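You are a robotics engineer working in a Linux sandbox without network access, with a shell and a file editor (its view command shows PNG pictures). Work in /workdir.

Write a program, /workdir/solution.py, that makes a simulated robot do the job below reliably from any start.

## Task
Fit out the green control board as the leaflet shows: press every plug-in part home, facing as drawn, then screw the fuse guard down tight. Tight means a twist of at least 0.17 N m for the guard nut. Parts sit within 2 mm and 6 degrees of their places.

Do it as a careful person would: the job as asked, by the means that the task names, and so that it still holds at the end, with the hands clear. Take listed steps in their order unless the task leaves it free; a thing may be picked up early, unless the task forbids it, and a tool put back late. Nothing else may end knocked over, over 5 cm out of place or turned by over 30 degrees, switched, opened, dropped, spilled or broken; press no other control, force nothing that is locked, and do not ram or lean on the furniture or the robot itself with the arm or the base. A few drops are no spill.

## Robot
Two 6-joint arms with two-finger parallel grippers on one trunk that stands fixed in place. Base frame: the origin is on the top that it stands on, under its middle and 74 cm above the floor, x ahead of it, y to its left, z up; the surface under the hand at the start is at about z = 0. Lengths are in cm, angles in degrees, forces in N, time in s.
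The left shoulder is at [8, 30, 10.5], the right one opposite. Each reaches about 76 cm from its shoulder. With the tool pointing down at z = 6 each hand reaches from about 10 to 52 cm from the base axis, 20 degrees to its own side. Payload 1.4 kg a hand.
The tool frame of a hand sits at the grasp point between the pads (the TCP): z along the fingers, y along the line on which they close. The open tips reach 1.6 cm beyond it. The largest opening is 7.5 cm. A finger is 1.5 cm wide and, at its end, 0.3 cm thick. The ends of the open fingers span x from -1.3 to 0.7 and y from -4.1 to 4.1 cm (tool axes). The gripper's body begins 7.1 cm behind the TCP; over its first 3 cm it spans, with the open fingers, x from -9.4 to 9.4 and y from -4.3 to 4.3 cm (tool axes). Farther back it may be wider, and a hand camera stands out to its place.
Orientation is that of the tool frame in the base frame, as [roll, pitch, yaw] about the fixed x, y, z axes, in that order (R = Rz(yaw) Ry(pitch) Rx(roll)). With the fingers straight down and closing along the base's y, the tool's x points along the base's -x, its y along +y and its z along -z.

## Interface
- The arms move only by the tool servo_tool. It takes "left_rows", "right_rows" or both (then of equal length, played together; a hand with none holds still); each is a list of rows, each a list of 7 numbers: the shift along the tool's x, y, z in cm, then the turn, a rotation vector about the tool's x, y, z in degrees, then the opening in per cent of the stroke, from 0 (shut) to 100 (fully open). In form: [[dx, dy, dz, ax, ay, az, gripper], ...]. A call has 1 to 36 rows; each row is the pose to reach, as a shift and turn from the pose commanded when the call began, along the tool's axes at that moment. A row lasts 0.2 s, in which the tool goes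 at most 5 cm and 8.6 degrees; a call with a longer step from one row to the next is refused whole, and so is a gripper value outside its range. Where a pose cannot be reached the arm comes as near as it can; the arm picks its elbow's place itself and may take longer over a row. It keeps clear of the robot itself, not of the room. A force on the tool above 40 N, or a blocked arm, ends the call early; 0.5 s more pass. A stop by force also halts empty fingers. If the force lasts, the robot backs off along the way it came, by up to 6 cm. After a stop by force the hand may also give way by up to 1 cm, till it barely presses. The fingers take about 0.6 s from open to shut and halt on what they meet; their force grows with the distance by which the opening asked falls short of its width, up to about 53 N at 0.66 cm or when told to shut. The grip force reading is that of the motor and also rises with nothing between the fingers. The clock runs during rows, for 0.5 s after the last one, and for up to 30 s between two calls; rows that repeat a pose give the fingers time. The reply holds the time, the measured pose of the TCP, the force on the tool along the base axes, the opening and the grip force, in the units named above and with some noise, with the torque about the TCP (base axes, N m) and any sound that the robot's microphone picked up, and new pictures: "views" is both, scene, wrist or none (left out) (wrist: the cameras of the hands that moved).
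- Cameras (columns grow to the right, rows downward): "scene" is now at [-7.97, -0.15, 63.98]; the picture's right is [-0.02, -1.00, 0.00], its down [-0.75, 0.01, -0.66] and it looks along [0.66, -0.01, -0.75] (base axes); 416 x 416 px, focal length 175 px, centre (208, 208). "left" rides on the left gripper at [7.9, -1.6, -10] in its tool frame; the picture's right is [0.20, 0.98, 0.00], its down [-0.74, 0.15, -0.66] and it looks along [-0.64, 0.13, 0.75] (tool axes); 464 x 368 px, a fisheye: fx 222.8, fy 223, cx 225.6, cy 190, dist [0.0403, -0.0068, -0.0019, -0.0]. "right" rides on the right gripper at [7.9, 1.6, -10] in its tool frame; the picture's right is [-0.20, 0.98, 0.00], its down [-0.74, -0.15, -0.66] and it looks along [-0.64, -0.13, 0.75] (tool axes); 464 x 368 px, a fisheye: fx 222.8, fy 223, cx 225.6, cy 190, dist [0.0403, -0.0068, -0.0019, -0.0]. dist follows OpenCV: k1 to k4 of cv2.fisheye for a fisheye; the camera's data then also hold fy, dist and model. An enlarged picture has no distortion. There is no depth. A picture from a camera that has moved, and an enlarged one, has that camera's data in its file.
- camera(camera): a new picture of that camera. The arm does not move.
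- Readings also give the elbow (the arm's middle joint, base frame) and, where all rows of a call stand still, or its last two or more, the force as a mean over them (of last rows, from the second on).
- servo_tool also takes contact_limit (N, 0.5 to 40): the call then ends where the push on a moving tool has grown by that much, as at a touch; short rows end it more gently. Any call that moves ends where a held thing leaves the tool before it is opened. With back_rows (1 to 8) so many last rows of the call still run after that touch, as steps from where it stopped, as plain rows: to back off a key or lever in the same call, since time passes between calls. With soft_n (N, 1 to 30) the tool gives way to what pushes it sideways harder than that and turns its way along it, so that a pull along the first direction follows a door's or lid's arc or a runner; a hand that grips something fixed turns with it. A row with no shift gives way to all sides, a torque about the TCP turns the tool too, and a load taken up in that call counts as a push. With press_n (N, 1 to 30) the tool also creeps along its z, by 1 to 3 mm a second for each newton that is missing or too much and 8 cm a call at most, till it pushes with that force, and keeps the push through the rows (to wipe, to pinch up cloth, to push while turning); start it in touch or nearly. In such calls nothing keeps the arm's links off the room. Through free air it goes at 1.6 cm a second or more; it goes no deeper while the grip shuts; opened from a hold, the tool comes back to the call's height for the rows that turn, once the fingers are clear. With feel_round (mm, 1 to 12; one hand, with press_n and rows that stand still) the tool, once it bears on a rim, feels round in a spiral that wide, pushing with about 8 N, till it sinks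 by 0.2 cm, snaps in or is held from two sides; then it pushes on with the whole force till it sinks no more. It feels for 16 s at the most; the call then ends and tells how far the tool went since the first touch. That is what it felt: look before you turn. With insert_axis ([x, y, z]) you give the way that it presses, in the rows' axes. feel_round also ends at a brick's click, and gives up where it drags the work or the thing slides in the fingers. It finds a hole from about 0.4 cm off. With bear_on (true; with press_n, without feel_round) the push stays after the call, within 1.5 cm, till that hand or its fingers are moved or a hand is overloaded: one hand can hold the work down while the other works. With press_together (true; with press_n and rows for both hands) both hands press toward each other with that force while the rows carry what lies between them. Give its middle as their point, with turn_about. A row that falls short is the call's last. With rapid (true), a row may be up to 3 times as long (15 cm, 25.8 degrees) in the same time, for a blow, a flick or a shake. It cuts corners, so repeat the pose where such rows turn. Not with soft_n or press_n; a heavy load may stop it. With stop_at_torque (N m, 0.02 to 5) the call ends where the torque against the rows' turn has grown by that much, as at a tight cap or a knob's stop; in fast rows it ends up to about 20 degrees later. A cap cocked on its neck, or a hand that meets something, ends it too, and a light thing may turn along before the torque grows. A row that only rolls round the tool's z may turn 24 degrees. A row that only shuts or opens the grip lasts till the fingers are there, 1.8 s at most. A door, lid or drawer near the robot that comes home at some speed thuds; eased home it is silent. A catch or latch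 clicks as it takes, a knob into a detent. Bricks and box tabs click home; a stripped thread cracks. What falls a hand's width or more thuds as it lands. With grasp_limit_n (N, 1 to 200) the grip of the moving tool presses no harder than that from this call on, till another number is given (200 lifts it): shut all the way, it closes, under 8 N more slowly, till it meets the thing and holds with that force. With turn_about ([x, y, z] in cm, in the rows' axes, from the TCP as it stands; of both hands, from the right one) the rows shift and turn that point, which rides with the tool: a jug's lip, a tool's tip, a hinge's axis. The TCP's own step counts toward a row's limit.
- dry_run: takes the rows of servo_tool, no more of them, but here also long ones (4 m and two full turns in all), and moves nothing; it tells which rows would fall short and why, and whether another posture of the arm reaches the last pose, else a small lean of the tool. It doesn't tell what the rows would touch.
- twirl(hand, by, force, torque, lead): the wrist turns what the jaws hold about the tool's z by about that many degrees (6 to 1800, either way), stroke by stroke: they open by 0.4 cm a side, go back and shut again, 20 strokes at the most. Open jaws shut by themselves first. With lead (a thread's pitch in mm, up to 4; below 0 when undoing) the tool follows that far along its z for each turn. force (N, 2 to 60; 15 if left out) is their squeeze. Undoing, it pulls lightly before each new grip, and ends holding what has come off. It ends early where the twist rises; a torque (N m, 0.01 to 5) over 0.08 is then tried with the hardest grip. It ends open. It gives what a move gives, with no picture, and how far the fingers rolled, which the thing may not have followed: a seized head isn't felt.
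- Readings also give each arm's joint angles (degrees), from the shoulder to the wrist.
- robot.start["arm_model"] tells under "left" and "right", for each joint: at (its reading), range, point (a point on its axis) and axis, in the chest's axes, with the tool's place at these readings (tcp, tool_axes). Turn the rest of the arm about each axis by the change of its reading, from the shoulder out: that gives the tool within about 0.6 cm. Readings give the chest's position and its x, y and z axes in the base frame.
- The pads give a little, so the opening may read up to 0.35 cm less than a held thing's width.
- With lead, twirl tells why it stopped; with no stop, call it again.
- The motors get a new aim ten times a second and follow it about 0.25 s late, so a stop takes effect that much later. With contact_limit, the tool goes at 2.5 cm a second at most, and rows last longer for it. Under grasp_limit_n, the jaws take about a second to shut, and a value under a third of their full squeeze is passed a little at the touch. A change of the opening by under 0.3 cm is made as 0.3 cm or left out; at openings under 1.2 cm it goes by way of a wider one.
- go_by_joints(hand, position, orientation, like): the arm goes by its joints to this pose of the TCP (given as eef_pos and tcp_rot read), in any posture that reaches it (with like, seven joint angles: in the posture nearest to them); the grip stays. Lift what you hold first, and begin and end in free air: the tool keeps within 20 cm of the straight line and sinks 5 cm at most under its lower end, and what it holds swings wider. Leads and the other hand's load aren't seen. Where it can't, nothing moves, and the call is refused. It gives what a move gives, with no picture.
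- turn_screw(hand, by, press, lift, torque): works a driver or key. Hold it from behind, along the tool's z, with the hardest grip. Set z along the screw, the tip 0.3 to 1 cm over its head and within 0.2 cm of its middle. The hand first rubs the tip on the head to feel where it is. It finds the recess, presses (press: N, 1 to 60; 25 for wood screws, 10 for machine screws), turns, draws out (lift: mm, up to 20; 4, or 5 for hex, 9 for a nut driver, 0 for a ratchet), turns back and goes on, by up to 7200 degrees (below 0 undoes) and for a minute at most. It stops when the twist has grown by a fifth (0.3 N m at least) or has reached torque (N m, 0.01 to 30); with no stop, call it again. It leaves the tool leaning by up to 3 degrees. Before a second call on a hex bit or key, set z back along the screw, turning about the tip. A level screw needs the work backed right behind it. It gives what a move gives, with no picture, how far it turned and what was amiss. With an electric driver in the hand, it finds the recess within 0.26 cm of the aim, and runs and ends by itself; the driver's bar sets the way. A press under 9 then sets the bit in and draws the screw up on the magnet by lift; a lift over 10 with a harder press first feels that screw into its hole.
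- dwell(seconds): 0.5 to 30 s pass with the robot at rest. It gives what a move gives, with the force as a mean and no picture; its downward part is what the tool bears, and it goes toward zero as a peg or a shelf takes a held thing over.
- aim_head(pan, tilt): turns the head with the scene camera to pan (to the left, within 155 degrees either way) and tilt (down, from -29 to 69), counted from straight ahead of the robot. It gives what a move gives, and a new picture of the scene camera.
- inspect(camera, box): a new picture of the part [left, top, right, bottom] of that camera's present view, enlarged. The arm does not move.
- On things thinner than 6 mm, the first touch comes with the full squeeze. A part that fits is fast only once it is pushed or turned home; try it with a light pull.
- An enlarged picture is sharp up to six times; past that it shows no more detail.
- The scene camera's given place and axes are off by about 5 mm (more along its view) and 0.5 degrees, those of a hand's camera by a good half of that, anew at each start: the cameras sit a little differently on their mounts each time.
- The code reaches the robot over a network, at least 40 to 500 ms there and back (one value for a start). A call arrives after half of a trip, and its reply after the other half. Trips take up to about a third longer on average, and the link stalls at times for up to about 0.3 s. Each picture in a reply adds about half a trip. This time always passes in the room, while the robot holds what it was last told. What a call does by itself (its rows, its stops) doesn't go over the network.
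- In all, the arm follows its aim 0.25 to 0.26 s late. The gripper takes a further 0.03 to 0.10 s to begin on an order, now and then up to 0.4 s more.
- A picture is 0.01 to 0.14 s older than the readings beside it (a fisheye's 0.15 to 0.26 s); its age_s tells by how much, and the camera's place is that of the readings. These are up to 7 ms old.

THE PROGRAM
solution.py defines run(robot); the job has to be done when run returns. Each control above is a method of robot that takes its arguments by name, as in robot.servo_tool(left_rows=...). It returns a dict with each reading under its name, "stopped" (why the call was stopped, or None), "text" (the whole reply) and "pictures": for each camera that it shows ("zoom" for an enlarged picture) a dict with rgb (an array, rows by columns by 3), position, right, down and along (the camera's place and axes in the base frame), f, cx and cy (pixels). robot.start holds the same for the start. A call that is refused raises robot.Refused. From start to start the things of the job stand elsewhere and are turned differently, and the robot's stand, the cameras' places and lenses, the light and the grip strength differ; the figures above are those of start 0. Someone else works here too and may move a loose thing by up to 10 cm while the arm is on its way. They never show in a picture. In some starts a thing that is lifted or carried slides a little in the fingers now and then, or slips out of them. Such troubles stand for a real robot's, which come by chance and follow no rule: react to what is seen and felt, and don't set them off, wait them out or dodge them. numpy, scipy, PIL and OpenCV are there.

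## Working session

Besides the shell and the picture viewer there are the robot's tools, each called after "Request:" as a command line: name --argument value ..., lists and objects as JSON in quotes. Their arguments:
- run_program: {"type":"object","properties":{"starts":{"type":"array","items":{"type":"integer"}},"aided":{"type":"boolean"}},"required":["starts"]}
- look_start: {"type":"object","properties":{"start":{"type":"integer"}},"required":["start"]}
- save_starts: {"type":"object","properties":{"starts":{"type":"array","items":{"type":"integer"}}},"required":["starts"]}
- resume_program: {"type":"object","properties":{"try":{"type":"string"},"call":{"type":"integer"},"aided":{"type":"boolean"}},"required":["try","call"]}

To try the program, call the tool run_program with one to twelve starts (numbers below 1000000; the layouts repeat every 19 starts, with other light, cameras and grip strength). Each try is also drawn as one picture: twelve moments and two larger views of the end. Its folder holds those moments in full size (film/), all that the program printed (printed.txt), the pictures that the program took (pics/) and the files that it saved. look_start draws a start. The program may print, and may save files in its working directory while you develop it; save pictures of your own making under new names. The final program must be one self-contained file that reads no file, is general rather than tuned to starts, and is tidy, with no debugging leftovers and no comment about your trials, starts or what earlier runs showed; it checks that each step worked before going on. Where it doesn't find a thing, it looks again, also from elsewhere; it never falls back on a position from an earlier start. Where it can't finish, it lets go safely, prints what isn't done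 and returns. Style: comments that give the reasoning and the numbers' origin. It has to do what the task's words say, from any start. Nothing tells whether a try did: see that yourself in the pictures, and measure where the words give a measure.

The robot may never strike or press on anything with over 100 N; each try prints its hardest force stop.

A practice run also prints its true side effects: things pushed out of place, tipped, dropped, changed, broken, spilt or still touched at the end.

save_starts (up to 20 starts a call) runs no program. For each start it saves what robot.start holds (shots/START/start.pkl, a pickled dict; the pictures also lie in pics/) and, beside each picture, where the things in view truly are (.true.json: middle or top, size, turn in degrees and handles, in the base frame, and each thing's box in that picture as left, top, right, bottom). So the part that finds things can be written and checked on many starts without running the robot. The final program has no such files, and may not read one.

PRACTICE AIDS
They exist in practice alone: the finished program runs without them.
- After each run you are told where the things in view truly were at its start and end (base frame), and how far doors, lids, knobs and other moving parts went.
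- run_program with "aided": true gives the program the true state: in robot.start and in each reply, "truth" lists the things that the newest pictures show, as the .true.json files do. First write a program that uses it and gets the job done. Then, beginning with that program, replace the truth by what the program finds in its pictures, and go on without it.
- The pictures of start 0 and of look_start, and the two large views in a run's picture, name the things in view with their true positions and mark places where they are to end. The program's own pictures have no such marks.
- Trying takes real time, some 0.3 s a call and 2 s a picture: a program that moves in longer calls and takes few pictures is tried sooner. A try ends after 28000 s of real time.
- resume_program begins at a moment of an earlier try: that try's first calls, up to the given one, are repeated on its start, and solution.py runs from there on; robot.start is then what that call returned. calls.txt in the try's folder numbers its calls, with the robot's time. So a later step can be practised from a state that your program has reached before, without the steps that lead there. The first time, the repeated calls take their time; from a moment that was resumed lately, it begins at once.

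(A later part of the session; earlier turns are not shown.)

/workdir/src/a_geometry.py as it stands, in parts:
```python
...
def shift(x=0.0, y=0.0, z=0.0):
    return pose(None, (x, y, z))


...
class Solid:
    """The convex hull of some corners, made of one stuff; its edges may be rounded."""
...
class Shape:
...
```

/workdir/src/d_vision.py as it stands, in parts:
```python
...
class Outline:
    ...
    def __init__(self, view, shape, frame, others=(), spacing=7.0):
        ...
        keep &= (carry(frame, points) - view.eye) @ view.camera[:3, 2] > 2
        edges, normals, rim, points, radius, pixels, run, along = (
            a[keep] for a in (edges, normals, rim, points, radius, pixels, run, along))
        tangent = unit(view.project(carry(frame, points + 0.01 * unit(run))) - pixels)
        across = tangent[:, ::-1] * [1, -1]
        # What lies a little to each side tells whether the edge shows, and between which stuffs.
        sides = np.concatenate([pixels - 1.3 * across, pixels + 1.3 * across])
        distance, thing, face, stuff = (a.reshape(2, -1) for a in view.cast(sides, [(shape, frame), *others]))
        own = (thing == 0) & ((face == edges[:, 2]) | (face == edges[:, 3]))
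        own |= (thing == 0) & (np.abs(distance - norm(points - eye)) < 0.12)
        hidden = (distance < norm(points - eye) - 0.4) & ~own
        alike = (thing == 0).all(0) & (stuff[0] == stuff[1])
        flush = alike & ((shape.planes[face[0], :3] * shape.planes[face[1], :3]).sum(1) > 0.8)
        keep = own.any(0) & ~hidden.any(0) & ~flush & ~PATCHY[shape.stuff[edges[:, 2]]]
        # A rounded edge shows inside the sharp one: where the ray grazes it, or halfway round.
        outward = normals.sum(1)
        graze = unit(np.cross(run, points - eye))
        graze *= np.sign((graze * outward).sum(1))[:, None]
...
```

```bash
cd /workdir; cat src/e_arms.py src/f_table.py; cat dev/s1.py dev/eng.py dev/sv.py dev/tr.py dev/rig0.py
```

```text
# ----------------------------------------------------------------------------------------------
# The arms' geometry, from robot.start["arm_model"]. Joint angles here count from a straight arm
# that points up; the readings' third joint, which is fixed, is left out.
# ----------------------------------------------------------------------------------------------

BASES = {"left": np.array([6.0, 30.0, 10.5]), "right": np.array([6.0, -30.0, 10.5])}
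SHOULDER, UPPER_ARM, FOREARM, WRIST = 2.0, 26.4, 25.22, 7.43
TOOL = np.array([4.4, 0.0, 16.59])
LIMITS = np.array([[-125, -88, -11.7, -74.3, -88, -118], [125, 118, 161.3, 101.7, 88, 118]])
AXES = [Z, Y, Y, Y, -X, Z]
LINKS = [(0, 0, 0), (SHOULDER, 0, 0), (0, 0, UPPER_ARM), (0, 0, FOREARM), (0, 0, WRIST), (0, 0, 0)]


def links(hand, joints):
    """The poses of the six links and of the tool, for one set of joint angles or many."""
    joints = np.radians(joints)
    frame, frames = pose(None, BASES[hand]), []
    for i, (axis, link) in enumerate(zip(AXES, LINKS)):
        across = np.cross(np.eye(3), axis)
        step = np.zeros(joints.shape[:-1] + (4, 4)) + pose(None, link)
        a = joints[..., i, None, None]
        step[..., :3, :3] += np.sin(a) * across + (1 - np.cos(a)) * (across @ across)
        frame = frame @ step
        frames.append(frame)
    return frames + [frame @ pose(None, TOOL)]


def tool_at(hand, joints):
    return links(hand, joints)[-1]


def joints_for(hand, tool):
    """The joint angles for one pose of the tool or many, with the elbow up; nan beyond reach."""
    x, z = tool[..., :3, 0], tool[..., :3, 2]
    wrist = tool[..., :3, 3] - tool[..., :3, :3] @ TOOL - BASES[hand]
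    pan = np.arctan2(wrist[..., 1], wrist[..., 0])
    ahead = np.stack([np.cos(pan), np.sin(pan), 0 * pan], -1)
    side = np.cross(Z, ahead)
    swerve = (z * side).sum(-1)
    along = unit(z - swerve[..., None] * side)
    end = wrist - WRIST * along
    out, up = (end * ahead).sum(-1) - SHOULDER, end[..., 2]
    bend = (out ** 2 + up ** 2 - UPPER_ARM ** 2 - FOREARM ** 2) / (2 * UPPER_ARM * FOREARM)
    elbow = np.arccos(np.where(np.abs(bend) < 1, bend, np.nan))
    lift = np.arctan2(out, up) - np.arctan2(FOREARM * np.sin(elbow), UPPER_ARM + FOREARM * np.cos(elbow))
    nod = (np.arctan2((along * ahead).sum(-1), along[..., 2]) - lift - elbow + np.pi) % (2 * np.pi) - np.pi
    level = np.cross(side, along)
    roll = np.arctan2((x * np.cross(z, level)).sum(-1), (x * level).sum(-1))
    return np.degrees(np.stack([pan, lift, elbow, nod, np.arcsin(np.clip(swerve, -1, 1)), roll], -1))


def leeway(joints):
    """How many degrees the joint that is nearest to a limit has left."""
    return np.nan_to_num(np.minimum(joints - LIMITS[0], LIMITS[1] - joints).min(-1), nan=-99.0)


def camera_pose(picture):
    u, _, v = np.linalg.svd(np.array([picture["right"], picture["down"], picture["along"]], float).T)
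    return pose(u @ v, picture["position"])


def read_pose(reading, hand):
    rotation = Rotation.from_euler("xyz", reading[hand + "_tcp_rot"], degrees=True).as_matrix()
    return pose(rotation, reading[hand + "_eef_pos"])


# ----------------------------------------------------------------------------------------------
# What is on the table
# ----------------------------------------------------------------------------------------------

class Thing:
    def __init__(self, name, frame):
        self.name, self.shape, self.frame = name, {**PARTS, **FIXTURES}[name], frame
        self.sharp = False  # its pose is from close by, not from the head's far view
        # For a part that looks much the same when turned about its z: what speaks for each turn.
        self.facings = {a: 0.0 for a in FACINGS.get(name, [0])}

    @property
    def middle(self):
        return carry(self.frame, self.shape.middle)

    @property
    def model(self):
        return self.shape, self.frame


FACINGS = {"relay": [0, 90, 180, 270], "driver": [0, 180], "arming plug": [0, 180], "radio": [0, 180],
           "processor": [0, 180]}
# The robot's own footing: the head's pole, and each arm's plate and column.
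FOOTING = [(Shape([rod("finger", 12, (0, 4)), rod("finger", 8, (4, 70))]), shift(-0.5))] + [
    (Shape([box("finger", (7.4, 20.2), (0, 0.6)), rod("finger", 9, (0.6, 6)), rod("finger", 12, (6, 15))]),
     shift(*base[:2])) for base in BASES.values()]


class Terrain:
    """The height of whatever is on the table, on a grid of millimetres."""

    CORNER, CELLS = np.array([-25.0, -95.0]), np.array([1100, 1900])

    def __init__(self, models, ground=None):
        self.heights = np.zeros(self.CELLS, np.int16) if ground is None else ground.heights.copy()
        self.widened = {}
        for shape, frame in models:
            for solid in shape.solids:
                self.add(solid, frame)

    def cells(self, points):
        return np.clip(((points[..., :2] - self.CORNER) * 10 + 0.5).astype(int), 0, self.CELLS - 1)

    def add(self, solid, frame):
        corners = carry(frame, solid.corners)
        cells = self.cells(corners)
        low, high = cells.min(0), cells.max(0) + 1
        covered = np.zeros(high - low, np.uint8)
        cv2.fillConvexPoly(covered, cv2.convexHull(np.int32(cells - low)[:, ::-1]), 1)
        x, y = (np.arange(low[i], high[i]) / 10 + self.CORNER[i] for i in (0, 1))
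        top = np.full(covered.shape, corners[:, 2].max())
        for a, b, c, d in solid.planes @ inverse(frame):
            if c > 0.2:
                top = np.minimum(top, -(a * x[:, None] + b * y + d) / c)
        patch = self.heights[low[0]:high[0], low[1]:high[1]]
        np.maximum(patch, np.int16(100 * top * covered), out=patch)

    def over(self, points, margin):
        """How high each point is over the highest thing that lies within margin of it."""
        if margin not in self.widened:
            size = 2 * round(10 * margin) + 1
            kind = cv2.MORPH_ELLIPSE if margin < 0.6 else cv2.MORPH_RECT
            self.widened[margin] = cv2.dilate(self.heights, cv2.getStructuringElement(kind, (size, size)))
        cells = self.cells(points)
        return points[..., 2] - self.widened[margin][cells[..., 0], cells[..., 1]] / 100


# ----------------------------------------------------------------------------------------------
# Finding things in a view of the table
# ----------------------------------------------------------------------------------------------

# The stuffs that give each thing away. The first of a group is its own; the others may cover it.
FLAT_SIGNS = {"board": [["pcb"], ["black"]], "rack": [["wood"], ["pink"]], "tray": [["wood", "amber"]],
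              "guard": [["amber"]]}
# For a part: its telling stuff, and the least area of that which it shows, in square cm.
PART_SIGNS = {**{f"{colour} fuse": (colour, 0.5) for colour in ("yellow", "green", "orange", "blue")},
              "driver": ("purple", 0.2), "relay": ("black", 1.8), "arming plug": ("red", 0.5), "radio": ("white", 1.0),
              "processor": ("blue", 0.3), "standoff": ("white", 0.4), "nut": ("brass", 0.8)}


def disc(radius):
    size = 2 * int(radius) + 1
    return cv2.getStructuringElement(cv2.MORPH_ELLIPSE, (size, size))


def find_fixture(view, name, others, **where):
    """The fit of the board, the rack, the tray or the guard, which all lie flat."""
    shape = {**PARTS, **FIXTURES}[name]
    flat = find_flat(view, shape, FLAT_SIGNS[name], others, **where)
    # The tray is nearly the same from both sides, so its rails have to tell.
    guesses = [flat, flat @ turn(180 * Z)] if name == "tray" else [flat]
    return max((Fit([view], shape, guess, others, 1.2, (1.5, 1.5, 1, 3, 3, 5)) for guess in guesses),
               key=lambda fit: fit.count)


class Strangeness:
    """What a view shows that is neither table nor one of the known things, at half its size."""

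    def __init__(self, view, known, balls=()):
        self.view, self.known = view, known
        self.pixels = np.stack(np.meshgrid(*[np.arange(0, n - 1, 2) + 0.5 for n in view.size]), -1)
        self.tints = tint(sample(view.rgb, self.pixels))
        self.ground = view.on_level(self.pixels, 1.0)
        self.scale = view.scale(self.ground[len(self.ground) // 2, self.ground.shape[1] // 2]) / 2
        stuff = view.cast(self.pixels.reshape(-1, 2), known)[3].reshape(self.pixels.shape[:2])
        expected = np.maximum(likeness(self.tints, MAT), likeness(self.tints, STUFF_INDEX["bench"]))
        for kind in np.unique(stuff[stuff >= 0]):
            near = cv2.dilate(np.uint8(stuff == kind), disc(max(0.25 * self.scale, 1))) > 0
            expected = np.where(near, np.maximum(expected, likeness(self.tints, kind)), expected)
        strange = np.uint8(expected < -1.5)
        for middle, radius in balls:
            if (middle - view.eye) @ view.camera[:3, 2] > radius + 2:
                outline = view.project(middle + radius * SPHERE) / 2
                cv2.fillConvexPoly(strange, cv2.convexHull(np.int32(outline)), 0)
        # No part is 5 cm across both ways. What is that big belongs to other work, and may be tall.
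        closed = cv2.morphologyEx(strange, cv2.MORPH_CLOSE, disc(0.25 * self.scale))
        self.big = cv2.morphologyEx(closed, cv2.MORPH_OPEN, disc(3.0 * self.scale))
        self.small = strange * (cv2.dilate(self.big, disc(0.5 * self.scale)) == 0)

    def keep_out(self):
        """A terrain that is 28 cm high (a leaflet) from the foot of each big thing on, seen from the eye."""
        terrain, feet = Terrain([]), self.view.on_level(self.pixels[self.big > 0]) - self.view.eye
        nearest = np.full(720, 300.0)
        np.minimum.at(nearest, np.int32(np.degrees(np.arctan2(feet[:, 1], feet[:, 0])) * 2 + 360), norm(feet[:, :2]))
        x, y = (np.arange(Terrain.CELLS[i]) / 10 + Terrain.CORNER[i] - self.view.eye[i] for i in (0, 1))
        bearing = np.int32(np.degrees(np.arctan2(y, x[:, None])) * 2 + 360) % 720
        terrain.heights[np.hypot(y, x[:, None]) > nearest[bearing]] = 2800
        return terrain

    def parts(self, wanted, terrain):
        """Those of the wanted parts (a list of names) that show, the surest first."""
        fits = []
        for name in dict.fromkeys(wanted):
            stuff, least = PART_SIGNS[name]
            shown = np.float32(self.small * np.exp(likeness(self.tints, STUFF_INDEX[stuff])))
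            shown = cv2.morphologyEx(shown, cv2.MORPH_OPEN, np.ones((2, 2), np.uint8))
            areas = 2 * np.pi * 0.9 ** 2 * cv2.GaussianBlur(shown, (0, 0), 0.9 * self.scale)
            areas[terrain.over(self.ground, 0.1) < -8] = 0
            for _ in range(wanted.count(name) + 3):
                row, column = np.unravel_index(areas.argmax(), areas.shape)
                if areas[row, column] < least:
                    break
                cv2.circle(areas, (int(column), int(row)), int(1.9 * self.scale), 0, -1)
                # The part rests on whatever its ray comes down on, with its middle about 1 cm higher.
                ray = np.array([self.view.on_level(self.pixels[row, column], z) for z in np.arange(4.5, 0.7, -0.2)])
                place = ray[np.argmax(np.r_[terrain.over(ray[:-1], 0.1) < 1.0, True])]
                fit = recognise([self.view], PARTS[name], place, 1.2, self.known, count=6, depth=0.3)
                fits.append((Thing(name, fit.frame), fit))
                trace("candidate", name, place, areas.max(), fit.support, fit.merit)
        found = []
        for thing, fit in sorted(fits, key=lambda pair: -pair[1].merit):
            apart = all(norm(np.cross(thing.middle - other.middle, unit(other.middle - self.view.eye))) > 1.5
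                        for other in found)
            lacking = sum(other.name == thing.name for other in found) < wanted.count(thing.name)
            if apart and lacking and fit.merit > 1 and fit.support > 0.35:
                found.append(thing)
        return found


SPHERE = unit(np.random.default_rng(0).normal(size=(200, 3)))
from sv import *
import eng
from tr import truth
NM={'driver module':'driver','cube relay':'relay','processor module':'processor','radio module':'radio','guard nut':'nut','white standoff':'standoff','fuse guard':'guard'}
def panorama(P):
    p=dict(P[0]); p['rgb']=np.vstack([np.hstack([q['rgb'] for q in P[i:i+5]]) for i in(0,5)])
    small=cv2.resize(p['rgb'],None,fx=1/8,fy=1/8,interpolation=cv2.INTER_AREA).astype(np.float32)
    h,w=small.shape[:2]; mid=small[h//3:,w//4:3*w//4].reshape(-1,3); grey=np.median(mid[np.ptp(mid,axis=1)<.3*mid.max(1)],0)
    level=np.ones((h,w),np.float32)
    for band in(.3,.2,.15):
        t=tint(small/grey/level[...,None]); m=np.float32((t[1]<.13)&(np.abs(np.log(t[2]))<band))
        level=(cv2.GaussianBlur(m*(small/grey).mean(-1),(0,0),9)+.003)/(cv2.GaussianBlur(m,(0,0),9)+.003)
    return View(p,camera_pose(p),grey*cv2.resize(level,p['rgb'].shape[1::-1])[...,None])
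def survey(k):
    v=panorama(stitched(k)); known=list(FOOTING); things=[]; t0=time.time(); out=[]
    for n in('board','rack','tray'):
        f=find_fixture(v,n,known); things.append(Thing(n,f.frame)); known.append(things[-1].model); out.append('%s %.2f'%(n,f.support))
    g=find_flat(v,PARTS['guard'],FLAT_SIGNS['guard'],FOOTING+known[-3:-1]); g=shift(*(v.on_level(v.project(g[:3,3]+.4*Z),2.5)-.4*Z-g[:3,3]))@g
    f=Fit([v],PARTS['guard'],g,known,.8,(1,1,.2,1,1,4)); things.append(Thing('guard',f.frame)); known.append(things[-1].model); out.append('guard %.2f'%f.support)
    balls=[]
    for h in BASES:
        L=links(h,np.array([0,-50,100,40,0,0.])); balls+=[(carry(L[1],[0,0,z]),5) for z in range(0,27,4)]+[(carry(L[2],[0,0,z]),7) for z in range(0,27,4)]+[(carry(L[6],[-4,0,z]),8) for z in range(-20,0,4)]+[(carry(L[6],[x,0,-11]),3.5) for x in range(0,11,2)]
    t1=time.time(); S=Strangeness(v,known,balls); ko=S.keep_out(); T=Terrain(known,ko); t2=time.time()
    parts=S.parts([n for n,_ in STEPS if n!='guard'],T); t3=time.time()
    tr=[(NM.get(t['name'],t['name']),np.array(t['centre'])) for t in truth(k)]
    err=[(n,min([norm(p.middle-c) for p in parts+things if p.name==n]+[99])) for n,c in tr if n in PARTS]
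    print(k,*out,'n',len(parts),'maxerr %.1f'%max([e for n,e in err if e<2.5]),'BAD',[n for n,e in err if e>=2.5],'t %.0f %.0f %.0f'%(t1-t0,t2-t1,t3-t2),flush=True)
    im=draw(v,None,None); m=cv2.resize(S.big,None,fx=2,fy=2)>0; im[m]=im[m]//2+np.uint8([100,0,0]); m=cv2.resize(S.small,None,fx=2,fy=2)>0; im[m]=im[m]//2+np.uint8([100,0,100])
    for p in parts+things:
        o=Outline(v,*p.model,(),3)
        for u in v.project(carry(p.frame,o.points)): cv2.circle(im,tuple(u.astype(int)),1,(0,255,0),-1)
        cv2.putText(im,p.name[:5],tuple((v.project(p.middle)+[20,-15]).astype(int)),0,.7,(0,0,255),2)
    cv2.imwrite(f'/workdir/tmp/sv{k}.png',im); pickle.dump([(p.name,p.frame) for p in things+parts]+[('keep',ko.heights)],open(f'/workdir/tmp/sv{k}.pkl','wb'))
if __name__=='__main__':
    if len(sys.argv)==2: TRACE[0]=print
    for k in map(int,sys.argv[1:]): survey(k)
import glob,os,sys,pickle,json,time
os.environ['OMP_NUM_THREADS']='1'; os.environ['OPENBLAS_NUM_THREADS']='1'
TRACE=[None]
def trace(*a):
    if TRACE[0]: TRACE[0](' '.join(('%.2f'%x if isinstance(x,(float,np.floating)) else np.array2string(x,precision=2,suppress_small=True,max_line_width=200) if isinstance(x,np.ndarray) else str(x)) for x in a))
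for _f in sorted(glob.glob('/workdir/src/*.py')): exec(compile(open(_f).read(),_f,'exec'),globals())
sys.path.insert(0,'/workdir')
from mont import mont
np.set_printoptions(precision=3,suppress=True,linewidth=170)
def campose(p):
    u,_,v=np.linalg.svd(np.array([p['right'],p['down'],p['along']],float).T); return pose(u@v,p['position'])
def toolpose(r,h): return pose(Rotation.from_euler('xyz',r[h+'_tcp_rot'],degrees=True).as_matrix(),r[h+'_eef_pos'])
def draw(view,shape,frame,others=(),fit=None,s=1,gamma=0.75):
    im=np.clip(view.rgb*0.5,0,1)**gamma*255; im=cv2.resize(im[:,:,::-1].astype('uint8'),None,fx=s,fy=s,interpolation=cv2.INTER_CUBIC)
    if shape is None: return im
    o=Outline(view,shape,frame,others,5)
    if len(o.points):
        o.seek(frame,3); m=o.misses(frame)
        for u,t,e in zip(view.project(carry(frame,o.points)),o.trust,m):
            c=(0,255,0) if t>.3 and abs(e)<1.2 else (0,255,255) if t>.3 else (0,0,255)
            cv2.circle(im,tuple((((u+.5)*s-.5)*16).astype(int)),14,c,-1,cv2.LINE_AA,4)
    return im
def devgrey(rgb):
    a=rgb.reshape(-1,3).astype(float); v=a.mean(1); s=(a.max(1)-a.min(1))/(a.max(1)+1)
    m=(v>75)&(v<190)&(s<0.22)
    return np.median(a[m],0)
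def watchdog(seconds):
    import threading,faulthandler
    def bite():
        time.sleep(seconds); faulthandler.dump_traceback(file=open('watchdog.txt','w')); os._exit(3)
    threading.Thread(target=bite,daemon=True).start()
from eng import *
def rundir(k): return f'/workdir/runs/{"011" if k<12 else "012"}_start{k}'
def stitched(k):
    P=[pickle.load(open(f,'rb')) for f in sorted(glob.glob(rundir(k)+'/p*.pkl'))]
    return P
if __name__=='__main__':
    P=stitched(3); print([(round(p['f'],2),round(p['cx'],2),round(p['cy'],2)) for p in P],P[0]['position'],P[0]['along'])
    ims=[]
    for k in(3,10,16):
        P=stitched(k); ims.append(np.vstack([np.hstack([p['rgb'] for p in P[i:i+5]]) for i in(0,5)])[:,:,::-1].copy())
    mont(ims,'/workdir/tmp/a.png',1,.8)
from eng import *
def truth(k):
    T={}
    for f in glob.glob(f'/workdir/shots/{k%19}/pics/*.true.json'):
        for t in json.load(open(f))['things']: T[(t['name'],tuple(t['centre']))]=t
    return list(T.values())
if __name__=='__main__':
    import collections
    print(collections.Counter(t['name'] for k in range(19) for t in truth(k)))
    for k in range(19):
        print(k,[(t['name'][:7],t['centre'],t['yaw'],t['tilt']) for t in truth(k) if 'board' in t['name'] or 'nut' in t['name'] or 'stand' in t['name']])
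from eng import *
import warnings
class Arm:
    def __init__(s,rig,name):
        s.rig,s.name=rig,name; s.grip=100; s.aim=None
        s.lag=np.array([-np.array([.42,1.1,1.0,1.4,1.05,1.0]),[.42,1.0,1.0,1.4,1.05,1.0]])
        s.mount=inverse(read_pose(rig.last,name))@camera_pose(rig.last['pictures'][name])
    @property
    def q(s): return joints_for(s.name,read_pose(s.rig.last,s.name))
    def sync(s,q):
        T=tool_at(s.name,q)
        with warnings.catch_warnings():
            warnings.simplefilter('ignore'); e=Rotation.from_matrix(T[:3,:3]).as_euler('xyz',degrees=True)
        s.rig.call('go_by_joints',hand=s.name,position=T[:3,3].tolist(),orientation=e.tolist()); s.aim=np.array(q,float)
    def play(s,path,**k):
        back=inverse(tool_at(s.name,s.aim)); rows=[[*D[:3,3].tolist(),*spin_of(D).tolist(),s.grip] for D in back@tool_at(s.name,np.array(path))]
        s.aim=np.array(path[-1]); return s.rig.call('servo_tool',**{s.name+'_rows':rows},**k)
    def glide(s,q,pace=2.4,rest=1):
        for n in range(1,36):
            t=np.linspace(0,1,n+1); t=.5*t+.5*(.5-.5*np.cos(np.pi*t)); P=s.aim+t[:,None]*(q-s.aim); T=tool_at(s.name,P)
            g=np.array([gap(a,b) for a,b in zip(T,T[1:])])/[4.9,8.4]
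            if g.max()<pace: break
        return s.play(list(P[1:])+[q]*rest,**({'rapid':True} if g.max()>1 else {}))
    def toward(s,goal,rest=1):
        q=s.q; miss=goal-q; way=np.sign(miss); lag=np.where(way>0,s.lag[1],s.lag[0])
        leaning=way*(s.aim-q)>.6*way*lag
        new=np.where(leaning&(np.abs(miss)<2),s.aim+miss,goal+lag*.85)
        new=np.where(np.abs(miss)<[.04,.05,.05,.08,.08,.2],q+.6*(s.aim-q),new)
        return s.glide(new,rest=rest)
class Rig:
    def __init__(s,robot):
        s.robot=robot; s.last=robot.start; s.arms={h:Arm(s,h) for h in('left','right')}; s.n=0
    def call(s,name,**k):
        r=getattr(s.robot,name)(**k)
        if 'left_eef_pos' in r: s.last=r
        return r
    def snap(s,cam,box=None,**extra):
        r=s.robot.camera(camera=cam) if box is None else s.robot.inspect(camera=cam,box=[float(b) for b in box])
        p=dict(r['pictures'][cam if box is None else 'zoom']); p.update(cam=cam,box=box,**extra)
        p['read']={k:v for k,v in s.last.items() if k not in('pictures','text')}
        s.n+=1; pickle.dump(p,open(f'p{s.n:03d}.pkl','wb')); return p
    def boxat(s,h,P,half):
        from base import fish,clipbox
        pc=carry(inverse(read_pose(s.last,h)@s.arms[h].mount),P); u=fish(pc); w=max(222.8*np.arctan(half/norm(pc)),39)
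        return clipbox([u[0]-w,u[1]-w,u[0]+w,u[1]+w])
def startno(): return int(os.getcwd().split('start')[-1].split('_')[0])
```

```bash
cd /workdir; python - <<'E'
import re
p='src/d_vision.py'; s=open(p).read()
s=s.replace("""        own = (thing == 0) & ((face == edges[:, 2]) | (face == edges[:, 3]))
""","""        face = np.where(thing == 0, face, -1)
        own = (face == edges[:, 2]) | (face == edges[:, 3])
""")
open(p,'w').write(s)
E
cd dev; (time python s1.py 0 1 2 3 4 5 6 7 8 9) > ../tmp/o1.txt 2>&1 & cd /workdir/dev; (time python s1.py 10 11 12 13 14 15 16 17 18) > ../tmp/o2.txt 2>&1; wait; cat ../tmp/o1.txt ../tmp/o2.txt
```

```text
0 board 0.09 rack 0.82 tray 0.66 guard 0.65 n 8 maxerr 2.4 BAD ['standoff', 'standoff', 'yellow fuse', 'orange fuse', 'blue fuse', 'driver', 'relay', 'processor', 'radio', 'arming plug', 'nut'] t 1 1 7
1 board 0.13 rack 0.85 tray 0.68 guard 0.89 n 7 maxerr 1.4 BAD ['standoff', 'yellow fuse', 'green fuse', 'orange fuse', 'blue fuse', 'driver', 'driver', 'relay', 'radio', 'arming plug'] t 1 1 5
2 board 0.82 rack 0.18 tray 0.57 guard 0.88 n 8 maxerr 1.1 BAD ['standoff', 'standoff', 'yellow fuse', 'green fuse', 'blue fuse', 'driver', 'driver', 'relay', 'radio', 'nut'] t 1 1 5
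3 board 0.10 rack 0.74 tray 0.64 guard 0.08 n 8 maxerr 0.9 BAD ['standoff', 'standoff', 'guard', 'yellow fuse', 'orange fuse', 'blue fuse', 'driver', 'driver', 'relay', 'radio', 'arming plug', 'nut'] t 1 0 6
4 board 0.05 rack 0.78 tray 0.69 guard 0.07 n 11 maxerr 2.4 BAD ['standoff', 'guard', 'orange fuse', 'blue fuse', 'driver', 'driver', 'radio', 'arming plug', 'nut'] t 1 1 6
5 board 0.10 rack 0.19 tray 0.28 guard 0.05 n 3 maxerr 2.1 BAD ['standoff', 'guard', 'yellow fuse', 'green fuse', 'orange fuse', 'blue fuse', 'driver', 'driver', 'driver', 'relay', 'relay', 'processor', 'radio'] t 1 1 4
6 board 0.77 rack 0.18 tray 0.27 guard 0.02 n 7 maxerr 0.7 BAD ['standoff', 'standoff', 'guard', 'yellow fuse', 'green fuse', 'blue fuse', 'driver', 'driver', 'driver', 'relay', 'relay', 'processor', 'radio', 'arming plug'] t 1 1 5
7 board 0.10 rack 0.73 tray 0.68 guard 0.11 n 7 maxerr 1.3 BAD ['standoff', 'standoff', 'guard', 'yellow fuse', 'blue fuse', 'driver', 'driver', 'radio', 'arming plug', 'nut', 'nut'] t 1 1 5
8 board 0.82 rack 0.85 tray 0.66 guard 0.82 n 6 maxerr 1.8 BAD ['standoff', 'yellow fuse', 'orange fuse', 'blue fuse', 'driver', 'driver', 'relay', 'relay', 'processor', 'radio', 'arming plug'] t 1 1 5
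9 board 0.07 rack 0.85 tray 0.65 guard 0.89 n 9 maxerr 1.8 BAD ['standoff', 'standoff', 'yellow fuse', 'green fuse', 'orange fuse', 'driver', 'driver', 'relay', 'relay', 'radio', 'arming plug', 'nut'] t 1 1 5

real	1m10.808s
user	1m7.853s
sys	0m2.026s
10 board 0.80 rack 0.58 tray 0.29 guard 0.04 n 6 maxerr 1.1 BAD ['standoff', 'standoff', 'guard', 'orange fuse', 'blue fuse', 'driver', 'relay', 'processor', 'radio', 'arming plug', 'nut', 'nut'] t 1 1 8
11 board 0.05 rack 0.87 tray 0.68 guard 0.82 n 5 maxerr 2.0 BAD ['standoff', 'standoff', 'yellow fuse', 'green fuse', 'orange fuse', 'blue fuse', 'driver', 'driver', 'driver', 'relay', 'processor', 'radio', 'nut'] t 1 0 5
12 board 0.79 rack 0.18 tray 0.30 guard 0.04 n 4 maxerr 1.0 BAD ['standoff', 'standoff', 'guard', 'yellow fuse', 'orange fuse', 'blue fuse', 'driver', 'driver', 'driver', 'relay', 'relay', 'processor', 'radio', 'arming plug'] t 1 0 4
13 board 0.07 rack 0.84 tray 0.66 guard 0.82 n 6 maxerr 1.1 BAD ['standoff', 'yellow fuse', 'green fuse', 'orange fuse', 'driver', 'driver', 'relay', 'processor', 'radio', 'arming plug', 'nut', 'nut'] t 1 1 5
14 board 0.80 rack 0.18 tray 0.30 guard 0.06 n 5 maxerr 0.3 BAD ['standoff', 'guard', 'yellow fuse', 'orange fuse', 'blue fuse', 'driver', 'driver', 'driver', 'relay', 'relay', 'processor', 'radio', 'arming plug'] t 1 1 5
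15 board 0.81 rack 0.19 tray 0.26 guard 0.02 n 7 maxerr 1.9 BAD ['standoff', 'standoff', 'guard', 'green fuse', 'orange fuse', 'blue fuse', 'driver', 'driver', 'driver', 'relay', 'radio', 'arming plug', 'nut'] t 1 1 5
16 board 0.88 rack 0.17 tray 0.27 guard 0.04 n 4 maxerr 0.9 BAD ['standoff', 'standoff', 'guard', 'yellow fuse', 'green fuse', 'orange fuse', 'driver', 'driver', 'driver', 'relay', 'relay', 'processor', 'radio', 'arming plug'] t 1 1 5
17 board 0.06 rack 0.82 tray 0.66 guard 0.08 n 9 maxerr 0.8 BAD ['standoff', 'guard', 'yellow fuse', 'green fuse', 'orange fuse', 'blue fuse', 'driver', 'relay', 'radio', 'nut'] t 1 1 5
18 board 0.08 rack 0.85 tray 0.66 guard 0.94 n 3 maxerr 1.6 BAD ['standoff', 'standoff', 'yellow fuse', 'green fuse', 'orange fuse', 'blue fuse', 'driver', 'driver', 'driver', 'relay', 'relay', 'radio', 'arming plug', 'nut'] t 1 1 5

real	1m2.155s
user	0m59.887s
sys	0m1.663s
```

View /workdir/tmp/sv8.png

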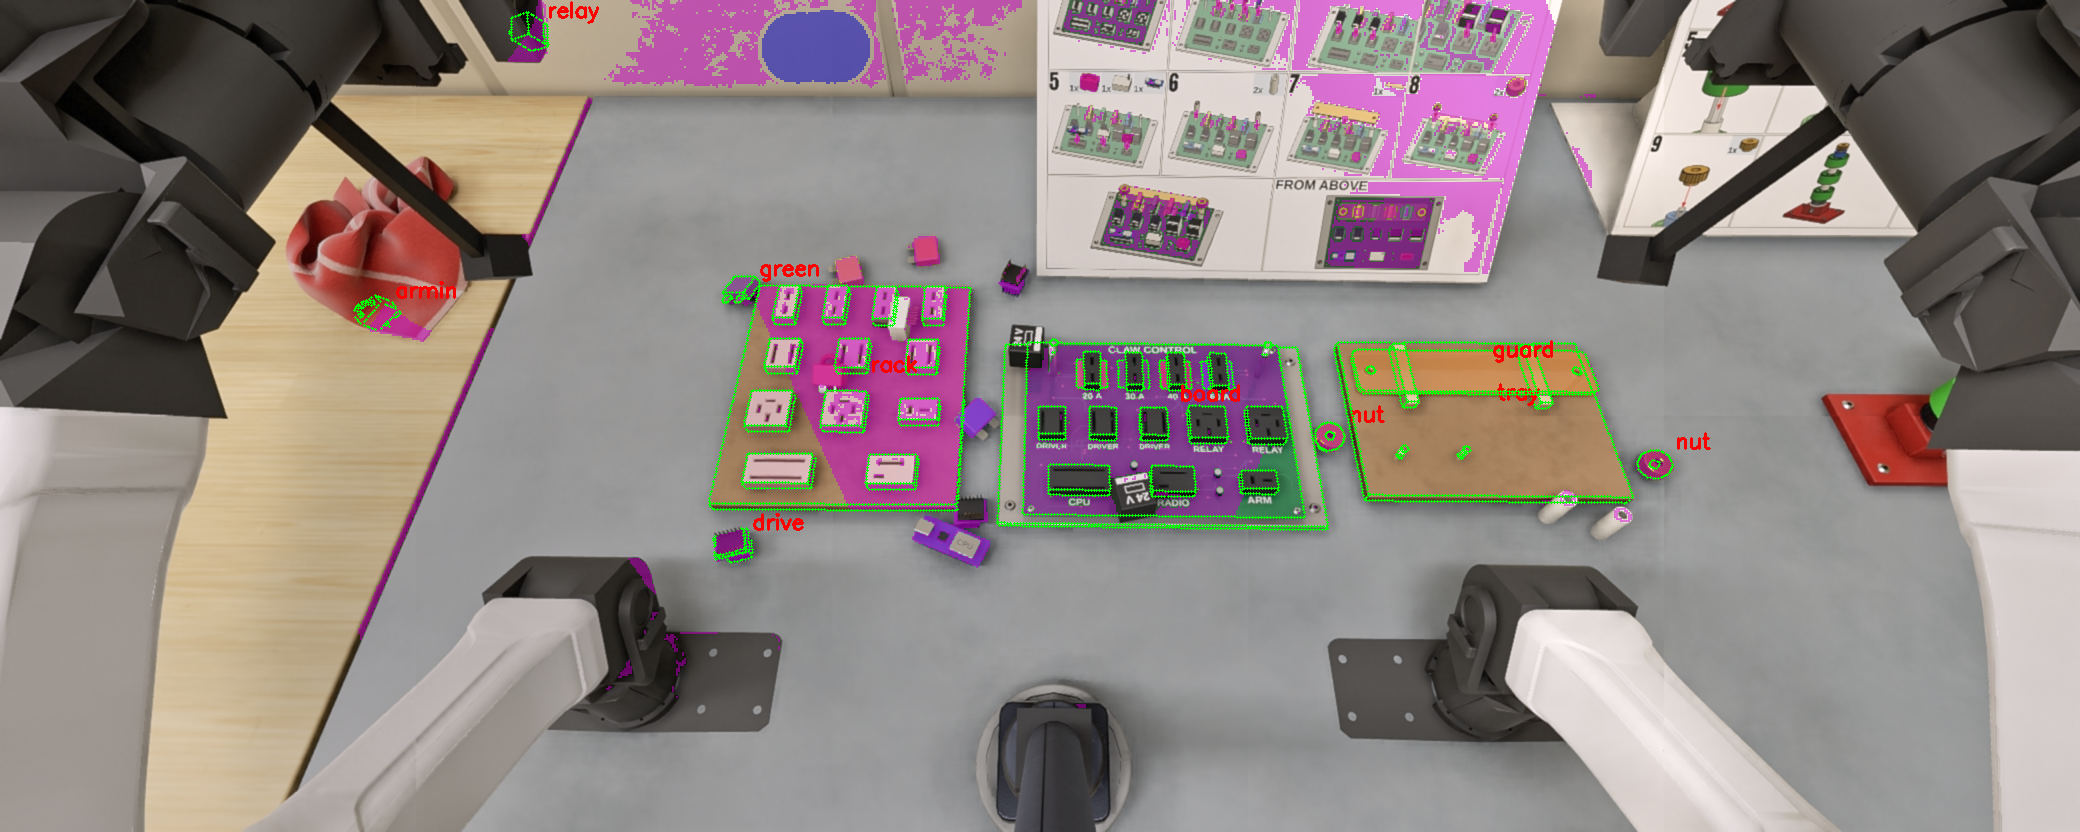

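View /workdir/tmp/sv0.png

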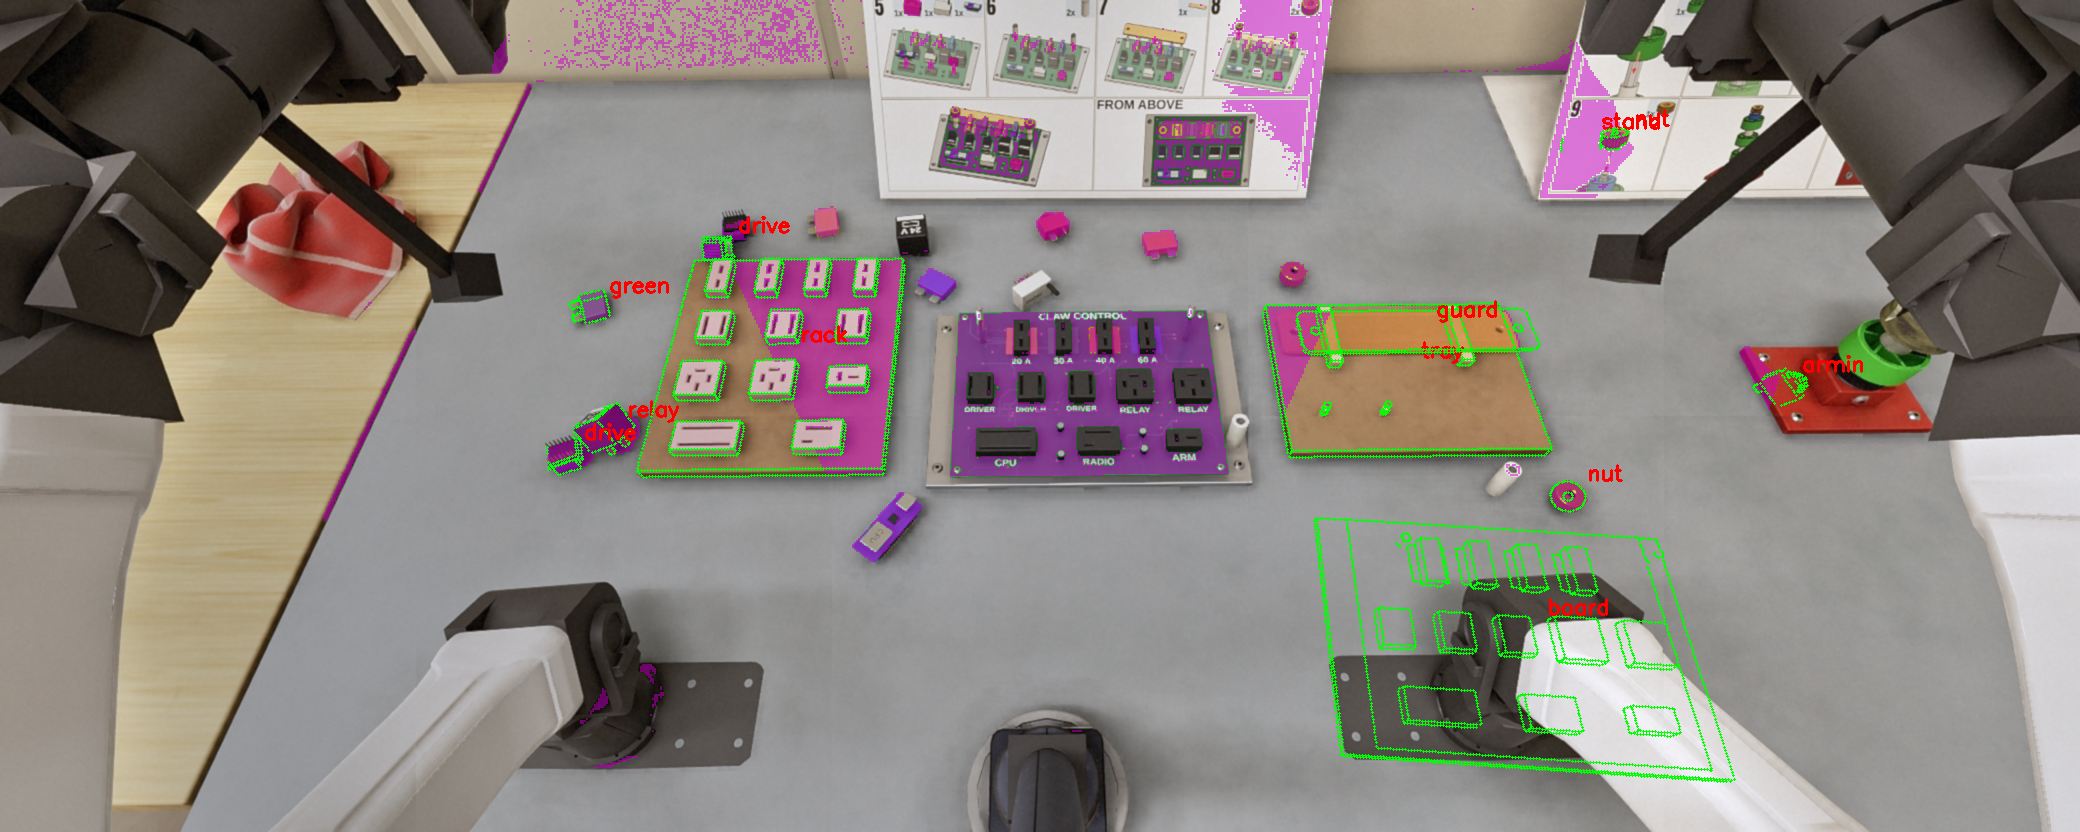

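```bash
cd /workdir; python - <<'E'
p='src/f_table.py'; s=open(p).read()
old=s[s.index("# The robot's own footing"):s.index("class Terrain")]
new='''# The robot's own footing: the head's pole, which leans back, and each arm's plate and column.
POLE = Solid([*rod("finger", 8, (0, 5)).corners, *rod("finger", 8, (45, 50), (-20, 0)).corners], "finger")
FOOTING = [(Shape([rod("steel", 12, (0, 2)), POLE]), shift(-0.5))] + [
    (Shape([box("finger", (7.4, 20.2), (0, 0.6)), rod("finger", 9, (0.6, 6)), rod("finger", 12, (6, 15))]),
     shift(*base[:2])) for base in BASES.values()]


'''
s=s.replace(old,new); open(p,'w').write(s)
E
cat > dev/par.sh <<'E'
#!/bin/bash
cd /workdir/dev; python $1 0 1 2 3 4 5 6 7 8 9 > ../tmp/o1.txt 2>&1 & python $1 10 11 12 13 14 15 16 17 18 > ../tmp/o2.txt 2>&1; wait; cat ../tmp/o1.txt ../tmp/o2.txt
E
chmod +x dev/par.sh; dev/par.sh s1.py
```

```text
0 board 0.84 rack 0.78 tray 0.67 guard 0.86 n 14 maxerr 2.4 BAD ['standoff', 'standoff', 'orange fuse', 'driver', 'radio', 'arming plug'] t 1 1 9
1 board 0.80 rack 0.82 tray 0.69 guard 0.89 n 12 maxerr 1.4 BAD ['standoff', 'orange fuse', 'blue fuse', 'radio'] t 1 1 6
2 board 0.81 rack 0.84 tray 0.61 guard 0.89 n 15 maxerr 1.1 BAD ['standoff', 'standoff', 'radio'] t 1 1 6
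3 board 0.84 rack 0.74 tray 0.65 guard 0.86 n 16 maxerr 1.8 BAD ['standoff', 'standoff', 'relay', 'radio', 'arming plug'] t 1 1 6
4 board 0.83 rack 0.78 tray 0.67 guard 0.84 n 15 maxerr 2.4 BAD ['standoff', 'orange fuse', 'radio'] t 1 1 5
5 board 0.77 rack 0.81 tray 0.66 guard 0.84 n 11 maxerr 1.5 BAD ['standoff', 'orange fuse', 'blue fuse', 'radio'] t 1 0 4
6 board 0.79 rack 0.84 tray 0.62 guard 0.81 n 15 maxerr 0.7 BAD ['standoff', 'standoff', 'blue fuse', 'radio', 'arming plug'] t 1 0 4
7 board 0.83 rack 0.73 tray 0.60 guard 0.83 n 15 maxerr 1.5 BAD ['standoff', 'standoff', 'radio', 'arming plug'] t 1 0 4
8 board 0.83 rack 0.80 tray 0.66 guard 0.82 n 13 maxerr 1.9 BAD ['standoff', 'radio'] t 1 0 4
9 board 0.86 rack 0.78 tray 0.67 guard 0.90 n 15 maxerr 1.8 BAD ['standoff', 'standoff', 'orange fuse', 'radio', 'arming plug'] t 1 0 4
10 board 0.82 rack 0.58 tray 0.69 guard 0.86 n 14 maxerr 1.3 BAD ['standoff', 'standoff', 'orange fuse', 'blue fuse', 'relay', 'radio', 'arming plug'] t 1 1 9
11 board 0.80 rack 0.82 tray 0.68 guard 0.83 n 13 maxerr 2.0 BAD ['standoff', 'standoff', 'orange fuse', 'driver', 'radio'] t 1 1 6
12 board 0.80 rack 0.90 tray 0.69 guard 0.83 n 11 maxerr 1.0 BAD ['standoff', 'standoff', 'yellow fuse', 'orange fuse', 'processor', 'radio'] t 1 0 5
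13 board 0.87 rack 0.82 tray 0.68 guard 0.85 n 13 maxerr 2.2 BAD ['standoff', 'orange fuse', 'blue fuse', 'radio'] t 1 1 5
14 board 0.81 rack 0.82 tray 0.66 guard 0.82 n 13 maxerr 0.6 BAD ['standoff', 'orange fuse', 'processor', 'radio'] t 1 1 5
15 board 0.81 rack 0.79 tray 0.66 guard 0.86 n 14 maxerr 1.2 BAD ['standoff', 'standoff', 'orange fuse', 'blue fuse', 'radio'] t 1 0 4
16 board 0.87 rack 0.87 tray 0.65 guard 0.91 n 14 maxerr 1.3 BAD ['standoff', 'standoff', 'orange fuse', 'radio'] t 1 0 5
17 board 0.81 rack 0.79 tray 0.67 guard 0.87 n 16 maxerr 1.7 BAD ['standoff', 'driver', 'radio'] t 1 0 4
18 board 0.85 rack 0.78 tray 0.67 guard 0.93 n 14 maxerr 1.7 BAD ['standoff', 'standoff', 'orange fuse', 'blue fuse', 'radio', 'arming plug'] t 1 0 4
```

```bash
cd /workdir/dev; python s1.py 10 | grep -v "^candidate.* 0\.[0-2][0-9] " | cut -c1-120
```

```text
candidate yellow fuse [60.39 43.76  0.9 ] 0.63 0.84 4.46
candidate yellow fuse [60.65 41.5   0.9 ] 0.52 0.43 2.80
candidate yellow fuse [58.61 45.24  0.9 ] 0.45 0.56 2.96
candidate green fuse [56.12 55.02  0.9 ] 0.64 0.75 3.83
candidate green fuse [55.87 57.19  0.9 ] 0.49 0.67 3.61
candidate orange fuse [35.38 58.85  0.9 ] 0.50 0.71 0.43
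candidate orange fuse [37.47 58.63  0.9 ] 0.45 0.49 0.31
candidate blue fuse [51.84 24.58  0.9 ] 1.16 0.53 2.36
candidate blue fuse [51.61 22.34  0.9 ] 0.57 0.69 2.34
candidate blue fuse [51.61 26.74  0.9 ] 0.52 0.58 2.50
candidate blue fuse [51.84 20.17  0.9 ] 0.42 0.61 0.27
candidate driver [29.51 16.59  2.5 ] 1.68 0.67 4.48
candidate driver [37.79 27.49  2.5 ] 1.10 0.71 4.53
candidate driver [18.58 32.21  0.9 ] 0.58 0.69 4.60
candidate driver [17.57 33.41  0.9 ] 0.46 0.70 4.78
candidate driver [39.23 30.29  0.9 ] 0.46 0.72 2.91
candidate driver [31.08 16.45  3.5 ] 0.45 0.54 3.41
candidate relay [49.54 46.46  0.9 ] 2.88 0.69 10.21
candidate relay [ 3.52 -3.23  2.9 ] 2.64 0.53 5.13
candidate relay [75.88 -8.4   0.9 ] 2.29 0.48 4.96
candidate relay [19.46 32.97  0.9 ] 1.98 0.33 2.97
candidate relay [ 2.33 -3.99  2.9 ] 1.85 0.52 4.75
candidate arming plug [50.91 40.62  0.9 ] 1.56 0.61 4.91
candidate arming plug [ 28.32 -52.2    0.9 ] 1.45 0.49 6.17
candidate arming plug [ 35.42 -41.39   0.9 ] 0.74 0.42 5.95
candidate arming plug [51.14 38.48  0.9 ] 0.62 0.41 2.85
candidate radio [66.82 -4.09  0.9 ] 4.64 0.34 8.78
candidate processor [51.84 24.58  0.9 ] 1.16 0.72 7.75
candidate processor [51.61 22.34  0.9 ] 0.57 0.67 7.68
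candidate processor [51.61 26.74  0.9 ] 0.52 0.42 1.08
candidate processor [51.84 20.17  0.9 ] 0.42 0.44 1.35
candidate standoff [63.82 -2.75  0.9 ] 5.00 0.39 4.51
candidate standoff [60.41 -2.51  0.9 ] 4.68 0.39 4.54
candidate standoff [66.82 -4.09  0.9 ] 4.64 0.39 4.73
candidate standoff [66.82 -1.49  0.9 ] 4.61 0.45 4.41
candidate standoff [57.12 -2.64  0.9 ] 4.41 0.38 4.10
candidate nut [50.01 11.39  0.9 ] 0.77 0.88 5.16
10 board 0.82 rack 0.58 tray 0.69 guard 0.86 n 14 maxerr 1.3 BAD ['standoff', 'standoff', 'orange fuse', 'blue fuse', 'r
```

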